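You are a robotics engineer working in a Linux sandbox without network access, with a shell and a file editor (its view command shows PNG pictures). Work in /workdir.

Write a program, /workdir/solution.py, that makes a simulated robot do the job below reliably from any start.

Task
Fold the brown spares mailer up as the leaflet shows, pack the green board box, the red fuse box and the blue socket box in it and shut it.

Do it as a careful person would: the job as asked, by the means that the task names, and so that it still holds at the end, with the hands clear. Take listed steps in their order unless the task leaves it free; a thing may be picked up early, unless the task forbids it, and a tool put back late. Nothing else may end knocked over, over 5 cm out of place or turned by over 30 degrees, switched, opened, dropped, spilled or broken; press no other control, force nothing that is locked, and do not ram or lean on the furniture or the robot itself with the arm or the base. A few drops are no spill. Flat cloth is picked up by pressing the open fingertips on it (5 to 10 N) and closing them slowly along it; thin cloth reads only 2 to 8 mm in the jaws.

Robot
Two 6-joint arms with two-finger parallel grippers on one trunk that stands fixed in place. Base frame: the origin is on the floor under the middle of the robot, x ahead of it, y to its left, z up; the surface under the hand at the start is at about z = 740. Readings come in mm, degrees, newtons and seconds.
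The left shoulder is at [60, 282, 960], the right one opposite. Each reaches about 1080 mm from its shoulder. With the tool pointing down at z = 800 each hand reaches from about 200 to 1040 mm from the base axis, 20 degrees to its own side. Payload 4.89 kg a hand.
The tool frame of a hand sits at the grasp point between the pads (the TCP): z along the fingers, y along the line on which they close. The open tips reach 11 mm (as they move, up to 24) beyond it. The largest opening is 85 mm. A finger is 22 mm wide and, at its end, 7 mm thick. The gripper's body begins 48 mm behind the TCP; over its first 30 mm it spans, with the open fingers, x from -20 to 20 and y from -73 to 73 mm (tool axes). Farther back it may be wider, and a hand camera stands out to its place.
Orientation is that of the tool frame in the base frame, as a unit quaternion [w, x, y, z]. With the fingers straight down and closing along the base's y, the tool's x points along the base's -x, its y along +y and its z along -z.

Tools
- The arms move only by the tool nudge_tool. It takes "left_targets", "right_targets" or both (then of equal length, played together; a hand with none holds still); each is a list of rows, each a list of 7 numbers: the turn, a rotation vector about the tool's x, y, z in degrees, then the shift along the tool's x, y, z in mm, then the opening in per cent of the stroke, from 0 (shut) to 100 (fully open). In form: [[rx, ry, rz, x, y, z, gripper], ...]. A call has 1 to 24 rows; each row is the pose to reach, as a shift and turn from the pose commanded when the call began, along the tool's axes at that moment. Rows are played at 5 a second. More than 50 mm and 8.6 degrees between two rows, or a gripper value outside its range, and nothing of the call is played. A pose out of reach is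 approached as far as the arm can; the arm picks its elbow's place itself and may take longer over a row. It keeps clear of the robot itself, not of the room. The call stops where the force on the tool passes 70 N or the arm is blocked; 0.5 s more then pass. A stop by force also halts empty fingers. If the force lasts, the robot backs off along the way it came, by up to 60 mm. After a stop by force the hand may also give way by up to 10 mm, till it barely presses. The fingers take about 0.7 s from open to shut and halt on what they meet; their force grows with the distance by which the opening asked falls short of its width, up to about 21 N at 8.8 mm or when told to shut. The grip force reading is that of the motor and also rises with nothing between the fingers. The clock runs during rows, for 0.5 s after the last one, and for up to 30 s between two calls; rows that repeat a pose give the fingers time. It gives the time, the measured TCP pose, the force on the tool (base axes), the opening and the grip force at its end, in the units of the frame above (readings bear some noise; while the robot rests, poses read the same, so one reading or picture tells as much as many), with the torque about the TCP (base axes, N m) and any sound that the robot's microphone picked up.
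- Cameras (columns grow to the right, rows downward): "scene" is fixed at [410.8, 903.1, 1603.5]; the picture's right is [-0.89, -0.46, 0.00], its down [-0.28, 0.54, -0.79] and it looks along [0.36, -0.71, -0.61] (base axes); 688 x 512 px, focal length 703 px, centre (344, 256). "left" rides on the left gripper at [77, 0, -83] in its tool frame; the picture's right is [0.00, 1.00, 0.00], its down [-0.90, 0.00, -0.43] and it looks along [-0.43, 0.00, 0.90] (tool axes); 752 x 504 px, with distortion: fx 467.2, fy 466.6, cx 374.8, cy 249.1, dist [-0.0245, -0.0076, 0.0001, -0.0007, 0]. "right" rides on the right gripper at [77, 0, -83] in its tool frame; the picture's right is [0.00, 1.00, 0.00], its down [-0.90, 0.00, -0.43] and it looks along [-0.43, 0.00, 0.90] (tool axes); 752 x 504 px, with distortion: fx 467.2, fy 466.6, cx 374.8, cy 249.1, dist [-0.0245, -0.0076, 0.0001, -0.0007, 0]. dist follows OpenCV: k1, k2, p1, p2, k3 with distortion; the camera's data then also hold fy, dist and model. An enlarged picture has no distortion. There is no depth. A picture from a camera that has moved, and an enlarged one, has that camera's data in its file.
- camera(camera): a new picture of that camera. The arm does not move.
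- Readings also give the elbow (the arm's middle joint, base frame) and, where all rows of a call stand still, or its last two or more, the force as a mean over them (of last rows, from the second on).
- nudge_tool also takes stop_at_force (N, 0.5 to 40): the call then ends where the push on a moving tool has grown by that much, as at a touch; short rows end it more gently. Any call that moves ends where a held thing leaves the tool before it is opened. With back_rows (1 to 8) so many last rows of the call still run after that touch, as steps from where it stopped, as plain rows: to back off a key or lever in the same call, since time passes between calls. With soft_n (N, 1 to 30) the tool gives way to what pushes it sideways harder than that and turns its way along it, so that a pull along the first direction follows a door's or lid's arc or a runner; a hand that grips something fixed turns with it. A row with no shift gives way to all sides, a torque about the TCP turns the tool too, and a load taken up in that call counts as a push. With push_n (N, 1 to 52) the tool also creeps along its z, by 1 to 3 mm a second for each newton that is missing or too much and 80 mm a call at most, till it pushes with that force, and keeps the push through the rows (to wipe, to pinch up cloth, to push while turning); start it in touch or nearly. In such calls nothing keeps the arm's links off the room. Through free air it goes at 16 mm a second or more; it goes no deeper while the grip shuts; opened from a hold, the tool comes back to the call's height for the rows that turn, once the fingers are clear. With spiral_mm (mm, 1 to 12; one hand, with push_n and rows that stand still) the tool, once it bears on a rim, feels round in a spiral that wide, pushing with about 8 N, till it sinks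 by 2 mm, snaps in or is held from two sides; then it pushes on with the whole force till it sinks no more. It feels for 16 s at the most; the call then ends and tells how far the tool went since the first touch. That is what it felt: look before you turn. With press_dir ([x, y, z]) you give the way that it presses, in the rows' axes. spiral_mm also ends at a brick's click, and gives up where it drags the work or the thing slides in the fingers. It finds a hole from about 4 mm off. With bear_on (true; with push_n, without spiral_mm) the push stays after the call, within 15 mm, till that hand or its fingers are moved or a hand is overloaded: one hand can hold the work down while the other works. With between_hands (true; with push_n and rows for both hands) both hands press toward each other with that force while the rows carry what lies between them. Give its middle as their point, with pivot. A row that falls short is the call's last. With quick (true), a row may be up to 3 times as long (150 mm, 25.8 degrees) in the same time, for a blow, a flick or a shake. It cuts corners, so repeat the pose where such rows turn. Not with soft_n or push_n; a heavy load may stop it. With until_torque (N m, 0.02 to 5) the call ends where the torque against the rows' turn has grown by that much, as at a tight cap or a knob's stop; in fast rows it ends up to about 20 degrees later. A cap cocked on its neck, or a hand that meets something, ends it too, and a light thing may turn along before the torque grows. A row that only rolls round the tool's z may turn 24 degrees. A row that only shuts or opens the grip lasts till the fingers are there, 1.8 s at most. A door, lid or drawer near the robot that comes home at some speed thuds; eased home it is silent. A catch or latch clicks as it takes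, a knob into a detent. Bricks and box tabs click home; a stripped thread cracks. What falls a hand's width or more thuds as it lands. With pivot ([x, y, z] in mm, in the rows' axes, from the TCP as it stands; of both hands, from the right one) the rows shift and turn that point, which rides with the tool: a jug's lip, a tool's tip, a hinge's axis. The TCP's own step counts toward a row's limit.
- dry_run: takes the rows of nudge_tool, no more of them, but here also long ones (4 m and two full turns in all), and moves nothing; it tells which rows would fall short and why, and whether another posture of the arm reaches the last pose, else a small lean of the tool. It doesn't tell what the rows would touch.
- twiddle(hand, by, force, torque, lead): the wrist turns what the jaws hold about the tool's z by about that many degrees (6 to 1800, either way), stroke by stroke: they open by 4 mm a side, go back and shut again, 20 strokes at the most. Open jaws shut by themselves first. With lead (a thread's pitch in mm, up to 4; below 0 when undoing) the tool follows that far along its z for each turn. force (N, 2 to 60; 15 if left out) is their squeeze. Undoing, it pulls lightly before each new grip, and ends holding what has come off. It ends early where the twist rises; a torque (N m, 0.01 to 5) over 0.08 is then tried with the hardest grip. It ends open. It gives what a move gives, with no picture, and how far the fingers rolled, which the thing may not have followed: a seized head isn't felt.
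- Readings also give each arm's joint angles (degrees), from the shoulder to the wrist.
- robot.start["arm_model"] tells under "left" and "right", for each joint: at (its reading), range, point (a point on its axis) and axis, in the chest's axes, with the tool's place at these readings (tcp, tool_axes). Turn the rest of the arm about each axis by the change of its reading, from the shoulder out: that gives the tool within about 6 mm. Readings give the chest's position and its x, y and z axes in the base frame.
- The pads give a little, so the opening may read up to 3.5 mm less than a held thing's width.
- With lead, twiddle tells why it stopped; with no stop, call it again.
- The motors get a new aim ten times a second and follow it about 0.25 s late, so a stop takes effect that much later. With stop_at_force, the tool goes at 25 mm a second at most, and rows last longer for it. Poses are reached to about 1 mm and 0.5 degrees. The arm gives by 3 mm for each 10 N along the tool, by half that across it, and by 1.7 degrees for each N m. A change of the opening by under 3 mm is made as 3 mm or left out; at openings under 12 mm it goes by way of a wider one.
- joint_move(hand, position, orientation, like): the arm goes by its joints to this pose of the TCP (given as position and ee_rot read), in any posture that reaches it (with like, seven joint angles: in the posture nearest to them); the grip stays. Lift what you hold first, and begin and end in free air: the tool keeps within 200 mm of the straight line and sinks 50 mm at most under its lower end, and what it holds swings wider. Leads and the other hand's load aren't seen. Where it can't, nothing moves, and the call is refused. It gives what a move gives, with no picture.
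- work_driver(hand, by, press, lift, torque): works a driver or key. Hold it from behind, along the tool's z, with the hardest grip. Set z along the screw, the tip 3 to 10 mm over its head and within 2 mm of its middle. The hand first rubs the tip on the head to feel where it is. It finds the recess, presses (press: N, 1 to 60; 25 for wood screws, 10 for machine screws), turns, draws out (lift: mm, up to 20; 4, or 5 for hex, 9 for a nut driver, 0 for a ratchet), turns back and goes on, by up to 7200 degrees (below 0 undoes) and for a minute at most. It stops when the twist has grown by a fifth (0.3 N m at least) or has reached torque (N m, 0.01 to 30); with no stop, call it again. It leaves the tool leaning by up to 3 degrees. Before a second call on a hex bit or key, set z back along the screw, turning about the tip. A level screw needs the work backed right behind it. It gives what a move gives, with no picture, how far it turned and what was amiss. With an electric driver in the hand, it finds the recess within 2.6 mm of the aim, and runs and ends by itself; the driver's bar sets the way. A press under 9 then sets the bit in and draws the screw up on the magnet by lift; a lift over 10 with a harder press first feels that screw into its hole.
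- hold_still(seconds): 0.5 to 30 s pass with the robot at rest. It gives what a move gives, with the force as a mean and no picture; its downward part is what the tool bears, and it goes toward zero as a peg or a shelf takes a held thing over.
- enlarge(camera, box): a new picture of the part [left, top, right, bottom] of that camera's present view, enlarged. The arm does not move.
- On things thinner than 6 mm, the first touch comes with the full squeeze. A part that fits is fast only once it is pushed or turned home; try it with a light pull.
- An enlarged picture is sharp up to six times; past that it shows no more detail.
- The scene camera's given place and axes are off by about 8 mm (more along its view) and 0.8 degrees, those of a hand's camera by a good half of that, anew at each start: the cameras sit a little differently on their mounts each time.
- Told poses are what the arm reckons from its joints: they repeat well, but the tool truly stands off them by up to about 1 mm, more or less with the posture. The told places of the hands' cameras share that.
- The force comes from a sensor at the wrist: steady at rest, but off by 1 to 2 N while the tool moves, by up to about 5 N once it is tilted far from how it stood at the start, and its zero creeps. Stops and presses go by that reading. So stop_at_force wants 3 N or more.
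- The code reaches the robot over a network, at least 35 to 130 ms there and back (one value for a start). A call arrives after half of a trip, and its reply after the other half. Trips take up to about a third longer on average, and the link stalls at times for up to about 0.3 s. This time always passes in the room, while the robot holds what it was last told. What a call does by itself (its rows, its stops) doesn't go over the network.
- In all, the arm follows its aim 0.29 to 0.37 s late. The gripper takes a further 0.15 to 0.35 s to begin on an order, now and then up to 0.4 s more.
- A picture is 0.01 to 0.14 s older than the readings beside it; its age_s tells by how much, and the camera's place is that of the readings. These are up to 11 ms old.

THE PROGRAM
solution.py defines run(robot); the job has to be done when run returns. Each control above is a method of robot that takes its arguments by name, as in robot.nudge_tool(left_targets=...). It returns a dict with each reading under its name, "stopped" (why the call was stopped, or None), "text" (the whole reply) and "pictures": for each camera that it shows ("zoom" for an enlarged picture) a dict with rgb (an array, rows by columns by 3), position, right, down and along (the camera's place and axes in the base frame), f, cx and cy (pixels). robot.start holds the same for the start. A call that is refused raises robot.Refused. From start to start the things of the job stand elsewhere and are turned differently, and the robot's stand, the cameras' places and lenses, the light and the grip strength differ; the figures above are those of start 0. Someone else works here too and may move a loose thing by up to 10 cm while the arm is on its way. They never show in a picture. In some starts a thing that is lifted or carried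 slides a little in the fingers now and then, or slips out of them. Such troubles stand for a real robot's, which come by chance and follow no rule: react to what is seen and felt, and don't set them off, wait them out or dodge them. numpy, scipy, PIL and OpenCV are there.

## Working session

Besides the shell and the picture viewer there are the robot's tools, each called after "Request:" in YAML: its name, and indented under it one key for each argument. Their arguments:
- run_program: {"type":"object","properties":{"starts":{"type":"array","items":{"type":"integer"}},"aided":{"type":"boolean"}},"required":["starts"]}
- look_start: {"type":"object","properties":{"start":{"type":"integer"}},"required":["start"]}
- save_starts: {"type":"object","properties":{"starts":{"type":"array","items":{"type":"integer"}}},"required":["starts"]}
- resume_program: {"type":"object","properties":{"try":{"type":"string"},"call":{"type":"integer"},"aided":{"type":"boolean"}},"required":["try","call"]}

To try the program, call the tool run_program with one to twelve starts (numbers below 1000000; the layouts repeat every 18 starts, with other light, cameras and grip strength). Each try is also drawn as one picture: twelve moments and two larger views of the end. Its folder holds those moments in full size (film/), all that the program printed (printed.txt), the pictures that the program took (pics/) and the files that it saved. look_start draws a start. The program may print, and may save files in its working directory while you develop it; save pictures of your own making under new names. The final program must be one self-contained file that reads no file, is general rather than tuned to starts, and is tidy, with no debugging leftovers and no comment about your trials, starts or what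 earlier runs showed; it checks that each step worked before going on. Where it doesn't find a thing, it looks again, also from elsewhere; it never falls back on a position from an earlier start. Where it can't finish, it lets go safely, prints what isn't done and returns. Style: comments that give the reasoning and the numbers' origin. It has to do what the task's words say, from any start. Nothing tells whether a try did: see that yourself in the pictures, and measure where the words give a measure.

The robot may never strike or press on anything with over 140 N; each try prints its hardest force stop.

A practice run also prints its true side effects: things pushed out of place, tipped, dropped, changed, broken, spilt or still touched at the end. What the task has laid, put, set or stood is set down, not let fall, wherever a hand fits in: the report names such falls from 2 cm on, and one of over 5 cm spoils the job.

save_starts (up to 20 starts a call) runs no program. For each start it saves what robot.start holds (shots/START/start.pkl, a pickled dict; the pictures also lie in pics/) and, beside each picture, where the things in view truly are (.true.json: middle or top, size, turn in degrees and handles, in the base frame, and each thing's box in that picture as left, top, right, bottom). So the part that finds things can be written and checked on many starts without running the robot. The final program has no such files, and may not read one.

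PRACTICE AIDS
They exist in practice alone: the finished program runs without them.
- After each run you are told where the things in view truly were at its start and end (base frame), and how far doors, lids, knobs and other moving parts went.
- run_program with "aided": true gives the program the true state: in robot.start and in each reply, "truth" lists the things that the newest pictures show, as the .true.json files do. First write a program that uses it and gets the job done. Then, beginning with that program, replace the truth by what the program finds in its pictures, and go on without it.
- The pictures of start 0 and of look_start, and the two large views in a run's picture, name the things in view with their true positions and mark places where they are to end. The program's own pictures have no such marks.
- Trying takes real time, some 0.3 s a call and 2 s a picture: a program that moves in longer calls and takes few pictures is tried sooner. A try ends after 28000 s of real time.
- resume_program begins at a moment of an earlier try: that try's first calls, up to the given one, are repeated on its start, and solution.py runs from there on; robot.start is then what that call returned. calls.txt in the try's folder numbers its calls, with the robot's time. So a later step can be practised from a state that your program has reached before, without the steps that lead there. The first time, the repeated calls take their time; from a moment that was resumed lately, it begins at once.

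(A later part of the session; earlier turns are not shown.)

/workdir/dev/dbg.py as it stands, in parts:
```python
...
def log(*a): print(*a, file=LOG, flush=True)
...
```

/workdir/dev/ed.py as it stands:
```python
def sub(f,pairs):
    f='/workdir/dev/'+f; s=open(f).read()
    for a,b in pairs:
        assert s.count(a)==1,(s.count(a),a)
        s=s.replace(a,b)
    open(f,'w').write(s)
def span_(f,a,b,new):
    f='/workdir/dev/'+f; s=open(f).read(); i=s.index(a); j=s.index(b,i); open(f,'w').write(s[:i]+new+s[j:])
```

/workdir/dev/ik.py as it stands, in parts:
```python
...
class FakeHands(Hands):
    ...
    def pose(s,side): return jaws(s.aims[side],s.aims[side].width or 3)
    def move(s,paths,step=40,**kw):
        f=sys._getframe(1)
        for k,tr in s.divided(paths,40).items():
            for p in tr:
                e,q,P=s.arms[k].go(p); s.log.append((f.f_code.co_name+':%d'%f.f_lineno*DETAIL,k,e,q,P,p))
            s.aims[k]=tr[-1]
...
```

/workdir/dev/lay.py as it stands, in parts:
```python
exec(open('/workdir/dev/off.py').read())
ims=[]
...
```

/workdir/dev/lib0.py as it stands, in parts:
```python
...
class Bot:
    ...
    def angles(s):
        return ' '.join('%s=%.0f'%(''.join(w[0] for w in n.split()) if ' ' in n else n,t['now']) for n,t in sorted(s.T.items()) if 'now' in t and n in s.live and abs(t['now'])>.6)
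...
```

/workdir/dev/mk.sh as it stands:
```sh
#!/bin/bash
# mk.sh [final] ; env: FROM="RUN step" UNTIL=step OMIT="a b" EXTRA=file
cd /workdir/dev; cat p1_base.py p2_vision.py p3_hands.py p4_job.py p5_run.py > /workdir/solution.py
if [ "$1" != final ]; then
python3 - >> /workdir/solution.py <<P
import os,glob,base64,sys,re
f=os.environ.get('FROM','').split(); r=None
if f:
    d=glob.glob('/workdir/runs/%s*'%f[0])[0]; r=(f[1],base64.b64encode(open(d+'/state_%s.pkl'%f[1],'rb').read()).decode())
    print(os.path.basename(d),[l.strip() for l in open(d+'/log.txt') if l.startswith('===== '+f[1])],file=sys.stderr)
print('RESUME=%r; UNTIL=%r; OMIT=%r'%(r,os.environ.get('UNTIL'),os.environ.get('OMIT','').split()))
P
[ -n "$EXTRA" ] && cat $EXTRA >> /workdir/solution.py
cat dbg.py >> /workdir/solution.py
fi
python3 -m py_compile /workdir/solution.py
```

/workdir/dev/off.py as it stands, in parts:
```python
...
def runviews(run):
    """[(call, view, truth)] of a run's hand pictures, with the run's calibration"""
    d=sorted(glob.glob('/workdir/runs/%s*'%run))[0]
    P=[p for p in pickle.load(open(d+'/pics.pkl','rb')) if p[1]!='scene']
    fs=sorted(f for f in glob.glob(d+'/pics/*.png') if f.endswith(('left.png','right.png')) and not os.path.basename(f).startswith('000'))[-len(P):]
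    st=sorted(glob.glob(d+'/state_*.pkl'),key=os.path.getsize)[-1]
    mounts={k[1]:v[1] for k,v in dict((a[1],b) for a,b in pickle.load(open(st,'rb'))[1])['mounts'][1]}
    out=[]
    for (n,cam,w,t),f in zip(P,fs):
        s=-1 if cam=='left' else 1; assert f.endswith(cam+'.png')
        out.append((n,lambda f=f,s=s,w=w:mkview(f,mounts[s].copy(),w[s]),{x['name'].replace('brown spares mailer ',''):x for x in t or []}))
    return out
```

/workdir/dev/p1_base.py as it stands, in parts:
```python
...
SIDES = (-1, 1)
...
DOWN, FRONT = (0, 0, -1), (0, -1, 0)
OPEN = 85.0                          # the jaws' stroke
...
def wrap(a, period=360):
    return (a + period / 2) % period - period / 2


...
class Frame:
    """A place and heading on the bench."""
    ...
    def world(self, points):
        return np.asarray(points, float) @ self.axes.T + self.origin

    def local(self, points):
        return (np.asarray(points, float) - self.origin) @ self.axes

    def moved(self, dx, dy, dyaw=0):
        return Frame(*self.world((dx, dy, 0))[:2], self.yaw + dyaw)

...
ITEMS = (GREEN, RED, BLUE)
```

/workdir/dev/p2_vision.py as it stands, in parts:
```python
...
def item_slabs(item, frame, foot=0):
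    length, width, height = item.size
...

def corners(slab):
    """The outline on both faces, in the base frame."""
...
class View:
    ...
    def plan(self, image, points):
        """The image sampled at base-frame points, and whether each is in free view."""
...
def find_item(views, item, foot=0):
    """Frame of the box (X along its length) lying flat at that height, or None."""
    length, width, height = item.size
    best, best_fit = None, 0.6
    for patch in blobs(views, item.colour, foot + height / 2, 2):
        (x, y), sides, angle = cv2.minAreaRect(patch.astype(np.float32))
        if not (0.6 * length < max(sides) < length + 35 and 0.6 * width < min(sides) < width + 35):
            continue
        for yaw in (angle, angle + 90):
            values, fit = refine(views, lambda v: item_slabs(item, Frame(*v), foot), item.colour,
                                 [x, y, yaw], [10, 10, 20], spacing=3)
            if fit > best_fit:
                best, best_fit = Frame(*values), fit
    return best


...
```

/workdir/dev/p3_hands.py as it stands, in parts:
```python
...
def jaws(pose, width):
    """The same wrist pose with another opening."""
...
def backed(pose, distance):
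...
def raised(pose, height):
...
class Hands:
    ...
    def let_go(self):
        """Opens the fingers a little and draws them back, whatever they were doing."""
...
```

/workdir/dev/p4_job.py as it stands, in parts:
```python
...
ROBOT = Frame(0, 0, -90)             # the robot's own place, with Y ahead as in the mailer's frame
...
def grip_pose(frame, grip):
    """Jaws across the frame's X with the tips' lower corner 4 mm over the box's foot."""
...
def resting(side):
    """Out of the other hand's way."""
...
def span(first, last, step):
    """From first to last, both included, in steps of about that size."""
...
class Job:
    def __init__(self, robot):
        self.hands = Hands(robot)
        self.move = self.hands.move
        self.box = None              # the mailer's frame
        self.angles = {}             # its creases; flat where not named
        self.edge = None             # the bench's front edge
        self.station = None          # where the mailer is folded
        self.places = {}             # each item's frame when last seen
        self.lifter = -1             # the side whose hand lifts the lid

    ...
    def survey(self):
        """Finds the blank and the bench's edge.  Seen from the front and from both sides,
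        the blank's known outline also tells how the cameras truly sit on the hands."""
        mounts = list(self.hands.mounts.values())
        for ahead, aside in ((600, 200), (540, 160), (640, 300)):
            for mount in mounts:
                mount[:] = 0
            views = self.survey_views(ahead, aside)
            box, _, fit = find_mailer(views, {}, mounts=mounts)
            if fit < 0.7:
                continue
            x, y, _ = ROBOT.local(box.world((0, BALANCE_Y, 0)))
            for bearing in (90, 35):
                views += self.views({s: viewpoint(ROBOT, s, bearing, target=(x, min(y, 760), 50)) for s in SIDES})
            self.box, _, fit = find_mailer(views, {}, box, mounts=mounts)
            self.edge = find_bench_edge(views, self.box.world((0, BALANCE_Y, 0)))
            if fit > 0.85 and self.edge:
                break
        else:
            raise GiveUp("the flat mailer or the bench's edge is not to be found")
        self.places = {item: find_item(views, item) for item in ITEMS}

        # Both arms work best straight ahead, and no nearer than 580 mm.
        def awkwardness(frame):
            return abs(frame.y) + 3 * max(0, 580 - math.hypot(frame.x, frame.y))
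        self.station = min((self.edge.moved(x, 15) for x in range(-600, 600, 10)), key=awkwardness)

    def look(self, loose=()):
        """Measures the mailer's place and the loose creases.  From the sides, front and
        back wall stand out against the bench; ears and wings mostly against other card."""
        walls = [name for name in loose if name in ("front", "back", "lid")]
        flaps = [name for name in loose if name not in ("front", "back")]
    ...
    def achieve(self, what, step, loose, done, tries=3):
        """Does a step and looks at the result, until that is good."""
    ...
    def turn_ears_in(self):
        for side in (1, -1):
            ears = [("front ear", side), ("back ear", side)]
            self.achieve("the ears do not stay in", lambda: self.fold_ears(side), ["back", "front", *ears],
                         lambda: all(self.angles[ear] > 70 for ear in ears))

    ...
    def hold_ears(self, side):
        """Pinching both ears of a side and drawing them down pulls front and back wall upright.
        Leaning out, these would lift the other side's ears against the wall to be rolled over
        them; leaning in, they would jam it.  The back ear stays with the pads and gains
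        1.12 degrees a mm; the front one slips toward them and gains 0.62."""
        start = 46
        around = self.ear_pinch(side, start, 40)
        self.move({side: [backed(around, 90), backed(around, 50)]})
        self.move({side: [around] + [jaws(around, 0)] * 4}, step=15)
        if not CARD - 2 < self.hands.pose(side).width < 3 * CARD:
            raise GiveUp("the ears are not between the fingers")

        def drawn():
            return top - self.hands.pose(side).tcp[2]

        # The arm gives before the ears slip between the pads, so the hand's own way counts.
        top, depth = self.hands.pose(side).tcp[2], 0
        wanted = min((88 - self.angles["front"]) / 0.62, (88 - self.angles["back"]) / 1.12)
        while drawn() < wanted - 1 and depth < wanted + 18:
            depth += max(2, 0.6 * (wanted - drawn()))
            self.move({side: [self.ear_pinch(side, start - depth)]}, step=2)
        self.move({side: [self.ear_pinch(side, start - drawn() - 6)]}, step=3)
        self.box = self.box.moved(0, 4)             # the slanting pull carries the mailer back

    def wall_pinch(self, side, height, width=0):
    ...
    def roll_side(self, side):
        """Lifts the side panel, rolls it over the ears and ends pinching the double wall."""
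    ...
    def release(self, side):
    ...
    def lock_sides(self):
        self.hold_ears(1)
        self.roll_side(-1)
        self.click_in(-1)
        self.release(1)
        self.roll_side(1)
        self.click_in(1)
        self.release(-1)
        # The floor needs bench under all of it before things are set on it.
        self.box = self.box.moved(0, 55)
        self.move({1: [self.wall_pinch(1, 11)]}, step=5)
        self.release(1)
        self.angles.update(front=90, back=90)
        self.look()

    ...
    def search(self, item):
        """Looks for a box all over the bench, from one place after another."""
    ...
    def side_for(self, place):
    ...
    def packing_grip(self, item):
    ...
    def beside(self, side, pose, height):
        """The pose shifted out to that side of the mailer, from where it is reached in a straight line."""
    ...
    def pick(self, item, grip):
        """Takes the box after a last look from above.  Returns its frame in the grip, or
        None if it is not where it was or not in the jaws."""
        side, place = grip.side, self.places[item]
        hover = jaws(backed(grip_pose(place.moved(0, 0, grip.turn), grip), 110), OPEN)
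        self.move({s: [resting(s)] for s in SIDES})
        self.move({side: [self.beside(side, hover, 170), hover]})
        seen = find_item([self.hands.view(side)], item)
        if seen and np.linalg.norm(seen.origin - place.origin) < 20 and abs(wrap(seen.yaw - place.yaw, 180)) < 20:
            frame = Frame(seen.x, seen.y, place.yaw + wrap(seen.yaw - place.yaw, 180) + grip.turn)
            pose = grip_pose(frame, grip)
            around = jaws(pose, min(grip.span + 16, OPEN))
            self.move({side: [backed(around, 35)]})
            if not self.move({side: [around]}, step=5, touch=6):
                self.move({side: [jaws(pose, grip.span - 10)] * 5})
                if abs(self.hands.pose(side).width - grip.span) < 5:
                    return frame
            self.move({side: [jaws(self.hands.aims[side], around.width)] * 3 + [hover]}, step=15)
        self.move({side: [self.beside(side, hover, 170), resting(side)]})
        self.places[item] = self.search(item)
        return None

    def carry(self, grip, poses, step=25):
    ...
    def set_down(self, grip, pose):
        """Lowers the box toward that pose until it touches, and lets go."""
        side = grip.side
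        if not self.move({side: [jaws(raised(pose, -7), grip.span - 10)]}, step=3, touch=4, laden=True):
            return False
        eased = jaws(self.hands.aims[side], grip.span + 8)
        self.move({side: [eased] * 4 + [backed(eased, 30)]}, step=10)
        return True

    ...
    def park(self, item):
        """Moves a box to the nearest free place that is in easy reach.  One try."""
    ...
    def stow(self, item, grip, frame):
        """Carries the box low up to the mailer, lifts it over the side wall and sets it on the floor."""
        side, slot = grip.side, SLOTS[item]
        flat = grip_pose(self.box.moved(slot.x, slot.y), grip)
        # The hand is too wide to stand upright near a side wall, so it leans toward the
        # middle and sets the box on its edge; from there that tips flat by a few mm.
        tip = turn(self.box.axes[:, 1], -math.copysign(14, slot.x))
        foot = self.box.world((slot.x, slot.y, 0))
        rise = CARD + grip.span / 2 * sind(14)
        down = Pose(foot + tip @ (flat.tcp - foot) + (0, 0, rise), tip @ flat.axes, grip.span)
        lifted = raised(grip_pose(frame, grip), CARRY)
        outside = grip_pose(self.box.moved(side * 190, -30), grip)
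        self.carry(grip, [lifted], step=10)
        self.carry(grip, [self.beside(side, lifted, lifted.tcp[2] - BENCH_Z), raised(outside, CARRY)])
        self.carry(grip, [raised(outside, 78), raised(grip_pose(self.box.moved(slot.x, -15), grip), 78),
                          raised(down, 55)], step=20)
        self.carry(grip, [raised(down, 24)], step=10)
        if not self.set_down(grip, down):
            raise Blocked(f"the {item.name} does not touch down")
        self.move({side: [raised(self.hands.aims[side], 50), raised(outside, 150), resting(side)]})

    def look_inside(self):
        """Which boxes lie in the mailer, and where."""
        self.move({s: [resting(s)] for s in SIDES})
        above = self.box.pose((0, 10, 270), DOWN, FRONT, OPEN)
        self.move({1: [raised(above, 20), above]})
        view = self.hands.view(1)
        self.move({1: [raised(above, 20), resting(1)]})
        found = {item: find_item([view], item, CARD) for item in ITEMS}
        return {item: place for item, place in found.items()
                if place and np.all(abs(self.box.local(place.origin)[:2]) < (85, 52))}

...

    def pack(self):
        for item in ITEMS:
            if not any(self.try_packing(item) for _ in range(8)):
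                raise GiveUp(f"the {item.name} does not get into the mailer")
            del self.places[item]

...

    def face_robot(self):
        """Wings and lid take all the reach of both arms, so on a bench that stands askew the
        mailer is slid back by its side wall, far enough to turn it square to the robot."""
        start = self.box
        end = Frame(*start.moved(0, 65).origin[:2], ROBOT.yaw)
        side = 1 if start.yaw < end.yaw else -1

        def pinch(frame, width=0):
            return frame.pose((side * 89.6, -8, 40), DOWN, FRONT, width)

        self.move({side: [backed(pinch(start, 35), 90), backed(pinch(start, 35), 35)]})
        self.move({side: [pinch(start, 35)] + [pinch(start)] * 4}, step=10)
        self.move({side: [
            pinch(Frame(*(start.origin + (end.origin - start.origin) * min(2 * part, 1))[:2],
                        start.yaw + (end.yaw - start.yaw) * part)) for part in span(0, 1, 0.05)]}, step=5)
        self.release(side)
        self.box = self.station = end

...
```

View /tmp/s.png

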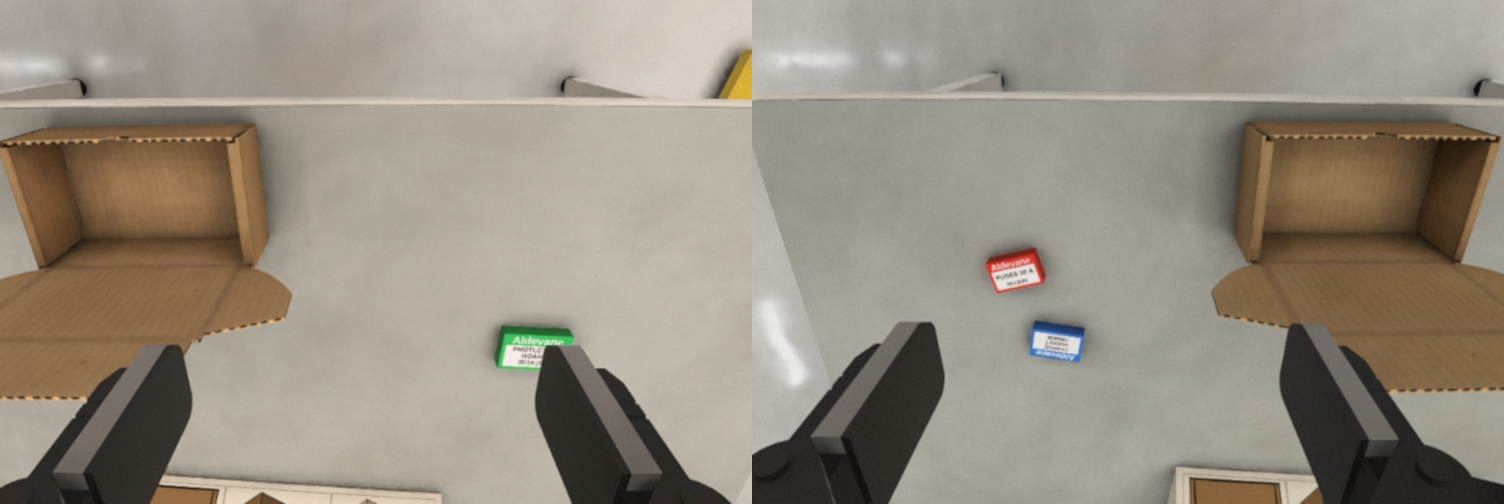

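```bash
cd /workdir; grep -nE "^(18[6-9]|19[0-9]|20[0-9]|21[0-9]|22[0-9]) |^ITEM|^SEE" runs/042_start28/log.txt | awk -F: '$1>195' | cut -d: -f2- | cut -c1-150 | head -64
```

```text
190 pick:1073 |r 318 213 43 F0 1 1 w66 | M 1 1 1 y-0.2 t0|
191 pick:1074 |r 318 214 8 F-1 1 0 w66 | M 1 1 1 y-0.2 t0|
192 pick:1075 |r 318 214 4 F-1 1 1 w48 | M 1 1 1 y-0.2 t0|
193 stow:1180 |r 318 213 29 F-1 1 0 w48 | M 1 1 1 y-0.2 t0| R(317 213 33 y71 t0) 
194 stow:1181 |r 190 -30 30 F-1 1 0 w48 | M 1 1 1 y-0.2 t0| R(190 -30 33 y0 t0) 
195 stow:1182 |r 36 -25 66 F0 0 -1 w38 | M 1 1 1 y-0.2 t0| R(40 -21 11 y0 t0)  STOP stopped in row 13 (right hand): the held thing left the tool; the 
196 let_go:598 |r 16 -26 207 F0 1 -1 w54 | M 1 1 1 y-0.2 t0|
197 look:711 |l -171 -38 302 F-1 -1 1 w85|r 178 -41 302 F-1 1 2 w85 | M 1 1 1 y-0.2 t0|
SEE fit 0.87 at 707 5 -89.8 err [0.6 0.8] -0.2  |  t0.1
200 look_inside:1191 |l -396 -186 290 F0 -1 1 w85|r 403 -191 289 F-1 1 0 w85 | M 1 1 1 y-0.2 t0|
201 look_inside:1193 |r 0 9 269 F-1 0 1 w85 | M 1 1 1 y-0.2 t0|
203 look_inside:1195 |r 404 -190 290 F-1 1 0 w85 | M 1 1 1 y-0.2 t0|
ITEM green board box 709 41 180 ('err [ 0.7 -0.9 11. ] -0', 'tilt', 0, True)
ITEM red fuse box 686 -36 90 ('err [ 0.   0.3 11. ] -0', 'tilt', 0, True)
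ITEM blue socket box None ([849.0, -369.0, 748.0], 'tilt', 0, True)
204 grips:1049 DRY  every row is in reach
205 pick:1066 |l -396 -186 290 F-1 -1 -1 w85|r 404 -190 290 F-1 0 0 w85 | M 1 1 1 y-0.2 t0|
206 pick:1067 |r 392 118 122 F-1 0 0 w85 | M 1 1 1 y-0.2 t0|
ITEM blue socket box 848 -368 131 ('err [-1.  -0.1  8. ] 0', 'tilt', 0, True)
208 pick:1073 |r 379 133 44 F-1 0 0 w71 | M 1 1 1 y-0.2 t0| B(296 105 8 y41 t0) 
209 pick:1074 |r 373 139 10 F-1 0 1 w71 | M 1 1 1 y-0.2 t0|
210 pick:1075 |r 372 140 5 F-1 0 1 w45 | M 1 1 1 y-0.2 t0|
211 pick:1078 |r 392 119 121 F-1 0 0 w85 | M 1 1 1 y-0.2 t0|
212 pick:1079 |r 404 -190 289 F-1 1 0 w85 | M 1 1 1 y-0.2 t0|
213 survey_views:676 |l -196 -107 330 F-1 0 0 w85|r 205 -109 330 F-1 0 0 w85 | M 1 1 1 y-0.2 t0|
ITEM blue socket box 816 -291 132 ('err [0.8 1.9 8. ] 0', 'tilt', 0, True)
216 grips:1049 DRY  every row is in reach
217 pick:1066 |l -396 -187 290 F0 0 0 w85|r 404 -190 290 F-2 0 0 w85 | M 1 1 1 y-0.2 t0|
218 pick:1067 |r 314 87 122 F0 0 1 w85 | M 1 1 1 y-0.2 t0|
ITEM blue socket box 814 -291 132 ('err [-1.1  0.4  8. ] 0', 'tilt', 0, True)
220 pick:1073 |r 302 99 44 F0 1 1 w71 | M 1 1 1 y-0.2 t0|
221 pick:1074 |r 295 106 11 F-1 0 1 w71 | M 1 1 1 y-0.2 t0|
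222 pick:1075 |r 295 106 7 F-1 0 1 w52 | M 1 1 1 y-0.2 t0|
223 stow:1180 |r 295 106 31 F-1 0 0 w52 | M 1 1 1 y-0.2 t0| B(295 104 33 y40 t0) 
224 stow:1181 |r 190 -28 32 F0 1 -1 w52 | M 1 1 1 y-0.2 t0| B(190 -29 33 y0 t0) 
225 stow:1182 |r 35 22 71 F0 -1 -1 w52 | M 1 1 1 y-0.2 t0| B(34 19 73 y0 t14) 
226 stow:1184 |r 35 22 40 F0 0 -1 w52 | M 1 1 1 y-0.2 t0| B(34 20 41 y0 t14) 
227 set_down:1089 |r 35 23 15 F0 0 -1 w52 | M 1 1 1 y-0.2 t0| B(34 20 17 y0 t14)  STOP stopped in row 11 (right hand): the force on the tool changed b
228 set_down:1092 |r 27 14 46 F0 0 -2 w63 | M 1 1 1 y-0.2 t0| B(35 20 11 y0 t0) 
229 stow:1187 |r 403 -189 291 F-1 0 0 w85 | M 1 1 1 y-0.2 t0|
SEE fit 0.88 at 708 5 -89.8 err [1.  0.4] -0.2  |  t0.1
ITEM green board box 709 41 180 ('err [ 0.6 -0.8 11. ] -0', 'tilt', 0, True)
ITEM red fuse box 686 -36 90 ('err [-0.1  0.4 11. ] -0', 'tilt', 0, True)
ITEM blue socket box 730 -31 91 ('err [-0.1  1.7 11. ] -1', 'tilt', 0, True)
SEE fit 0.99 at 709 5 -89.8 err [0.9 1. ] -0.2  |  t0.1
SEE fit 0.98 at 708 4 -89.8 err [ 0.3 -0.3] -0.2  |  t0.1
SEE fit 0.82 at 709 3 -88.9 err [0.  0.6] -0.1 lid=79 |  t0.1
```

```bash
cd /workdir; cat > /tmp/e.py <<'E'
exec(open('/workdir/dev/ed.py').read())
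sub('p2_vision.py',[
('''            if fit > best_fit:
                best, best_fit = Frame(*values), fit
''','''            # Half hidden by a finger, a box fits crosswise as well as lengthwise.
            outline = corners(*item_slabs(item, Frame(*values), foot))[None]
            if fit > best_fit and any(view.plan(view.free, outline)[1].all() for view in views):
                best, best_fit = Frame(*values), fit
''')])
f='p4_job.py'
sub(f,[
('''        wanted = min((88 - self.angles["front"]) / 0.62, (88 - self.angles["back"]) / 1.12)
''','''        wanted = min((88 - self.angles["front"]) / 0.62, (86 - self.angles["back"]) / 1.12)
'''),
('''        Leaning out, these would lift the other side's ears against the wall to be rolled over
        them; leaning in, they would jam it.  The back ear stays with the pads and gains
        1.12 degrees a mm; the front one slips toward them and gains 0.62."""
''','''        Leaning out, these would lift the other side's ears against the wall to be rolled over
        them; past upright, the back wall would bring the lid's wing into that wall's way.  The
        back ear stays with the pads and gains 1.12 degrees a mm; the front one slips toward
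        them and gains 0.62."""
'''),
('''            self.move({side: [jaws(self.hands.aims[side], around.width)] * 3 + [hover]}, step=15)
        self.move({side: [self.beside(side, hover, 170), resting(side)]})
        self.places[item] = self.search(item)
''','''            self.move({side: [jaws(self.hands.aims[side], around.width)] * 3 + [hover]}, step=15)
            seen = None
        self.move({side: [self.beside(side, hover, 170), resting(side)]})
        self.places[item] = seen or self.search(item)
'''),
('''        self.carry(grip, [raised(outside, 78), raised(grip_pose(self.box.moved(slot.x, -15), grip), 78),
                          raised(down, 55)], step=20)
        self.carry(grip, [raised(down, 24)], step=10)
''','''        self.carry(grip, [raised(outside, 78), raised(grip_pose(self.box.moved(slot.x, -15), grip), 78),
                          raised(down, 55), raised(down, 40)], step=40)
'''),
('''        if not self.move({side: [jaws(raised(pose, -7), grip.span - 10)]}, step=3, touch=4, laden=True):
''','''        if not self.move({side: [jaws(raised(pose, -7), grip.span - 10)]}, step=3, touch=4, laden=True):
'''),
('''        self.station = min((self.edge.moved(x, 15) for x in range(-600, 600, 10)), key=awkwardness)
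''','''        self.station = min((self.edge.moved(x, 15) for x in range(-600, 600, 10)), key=awkwardness)
        # Wings and lid take all the reach of both arms, so for them the mailer must stand square
        # to the robot; on a bench that stands askew its corners then need more room to the edge.
        askew = abs(wrap(self.edge.yaw - ROBOT.yaw))
        self.home = Frame(*self.station.moved(0, 55 + 1.4 * askew).origin[:2], ROBOT.yaw)
'''),
('''        self.station = None          # where the mailer is folded
''','''        self.station = None          # where it is being worked on
        self.home = None             # where it is to be shut
'''),
])
span_(f,'    def look_inside(self):','    def pack(self):','''    def lies_inside(self, item):
        """Whether the box's colour shows between the mailer's walls, however it has come to lie."""
        self.move({s: [resting(s)] for s in SIDES})
        above = self.box.pose((0, 10, 270), DOWN, FRONT, OPEN)
        self.move({1: [raised(above, 20), above]})
        view = self.hands.view(1)
        self.move({1: [raised(above, 20), resting(1)]})
        x, y = np.meshgrid(np.arange(-85, 85), np.arange(-52, 52))
        share, _ = view.plan(view.share(item.colour), self.box.world(np.dstack([x, y, np.full(x.shape, 20)])))
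        # In square mm; the smallest face of the smallest box has 544.
        return np.count_nonzero(share > 0.5) > 250

    def slide(self, side, end):
        """Pinches that side wall and slides the mailer to another place, turning it late."""
        start, swing = self.box, wrap(end.yaw - self.box.yaw)

        def pinch(part, width=0):
            middle = start.origin + (end.origin - start.origin) * min(2 * part, 1)
            return Frame(*middle[:2], start.yaw + swing * part).pose((side * 89.6, -8, 40), DOWN, FRONT, width)

        self.move({side: [backed(pinch(0, 35), 200), backed(pinch(0, 35), 35)]})
        self.move({side: [pinch(0, 35)] + [pinch(0)] * 4}, step=10)
        self.move({side: [pinch(part) for part in span(0, 1, 0.05)]}, step=5)
        self.release(side)
        self.box = self.station = end

    def try_packing(self, item):
        """One go at a box; True if it then lies in the mailer."""
        side = self.side_for(self.places[item])
        x, y, _ = self.box.local(self.places[item].origin)
        try:
            if abs(x) < 175 and y < 190:
                # So near the walls or the lid, the box leaves no room for the hand.
                self.slide(-side, self.box.moved(x - side * 200, 0))
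            elif grip := self.packing_grip(item):
                frame = self.pick(item, grip)
                if frame is None:
                    return False
                self.stow(item, grip, frame)
            else:
                self.park(item)
                return False
        except Blocked:
            self.hands.let_go()
        self.look()
        if self.lies_inside(item):
            return True
        self.places[item] = self.search(item)
        return False

''')
span_(f,'    def face_robot(self):','        for side in (1, -1):\n            self.achieve("a wing','''    def at_home(self):
        return np.linalg.norm(self.box.origin - self.home.origin) < 45 and abs(wrap(self.box.yaw - self.home.yaw)) < 12

    def turn_wings_in(self):
        if not self.at_home():
            side = 1 if self.box.yaw < self.home.yaw else -1
            self.achieve("the mailer does not slide to where it can be shut",
                         lambda: self.slide(side, self.home), (), self.at_home)
''')
E
python3 /tmp/e.py && dev/mk.sh && grep -n "pick@\|B(" runs/042_start29/log.txt | sed -n 1,3p | cut -c1-150; grep -E "^20[5-6] " runs/042_start29/log.txt | cut -c1-150; python3 --version
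cat > /tmp/q.py <<'E'
exec(open('/workdir/dev/off.py').read())
for run in ('042_start28','042_start26','042_start29','042_start30','041_start20','039_start22','039_start23'):
    L=open(glob.glob('/workdir/runs/%s*'%run)[0]+'/log.txt').read().split('\n')
    calls=[int(l.split()[0])+1 for l,n in zip(L,L[1:]) if 'look_inside' in l and ' 0 ' in l[:36] and re.search(r'r -?[01] (9|10|11) 2[67]\d',l)]
    o=run
    for n,mk,T in runviews(run):
        if n in calls:
            v=mk(); m=T['brown spares mailer']; box=Frame(*m['centre'][:2],m['yaw'])
            x, y = np.meshgrid(np.arange(-85, 85), np.arange(-52, 52))
            o+=' '+str([np.count_nonzero(v.plan(v.share(i.colour), box.world(np.dstack([x, y, np.full(x.shape, 20)])))[0]>0.5) for i in ITEMS])
    print(o.replace('np.int64',''))
E
python3 /tmp/q.py 2>&1 | tail -12
```

```text
246:240 stow:1180 |r 352 290 32 F-1 -1 0 w54 | M -0 -0 1 y0.6 t0| B(352 289 33 y49 t0) 
247:241 stow:1181 |r 189 -27 31 F0 0 0 w54 | M -0 -0 1 y0.6 t0| B(189 -29 32 y0 t0) 
248:242 stow:1182 |r 34 24 69 F0 0 0 w54 | M -0 -0 1 y0.6 t0| B(33 21 70 y0 t14) 
205 pick:1073 |r 234 227 42 F0 0 0 w66 | M -0 -0 1 y0.6 t0| R(240 221 8 y-72 t0) 
206 pick:1074 |r 234 228 16 F0 0 2 w66 | M -0 -0 1 y0.6 t0| R(279 177 8 y-69 t0)  STOP stopped in row 7 (right hand): the force on the tool changed by
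Python 3.13.15
042_start28 [(1108), (0), (0)] [(1144), (640), (0)]
042_start26 [(1214), (0), (0)] [(1265), (677), (752)]
042_start29 [(1235), (0), (0)]
042_start30 [(1224), (0), (0)] [(1224), (714), (0)] [(1285), (705), (699)]
041_start20 [(1240), (0), (0)] [(1275), (652), (0)] [(1261), (701), (699)]
039_start22 [(1349), (0), (0)] [(1347), (722), (0)] [(1342), (716), (819)]
039_start23 [(1200), (737), (779)]
```

```bash
cd /workdir; cat > /tmp/e.py <<'E'
exec(open('/workdir/dev/ed.py').read())
sub('p4_job.py',[
('''        self.release(1)
        self.roll_side(1)
''','''        self.release(1)
        # Eased for a moment, the pinch lets the back wall spring out to where the locked wall holds it.
        self.move({-1: [self.wall_pinch(-1, 18, 17)] * 4 + [self.wall_pinch(-1, 18)] * 4}, step=3)
        self.roll_side(1)
''')])
E
python3 /tmp/e.py && dev/mk.sh
```

```text
(no output)
```

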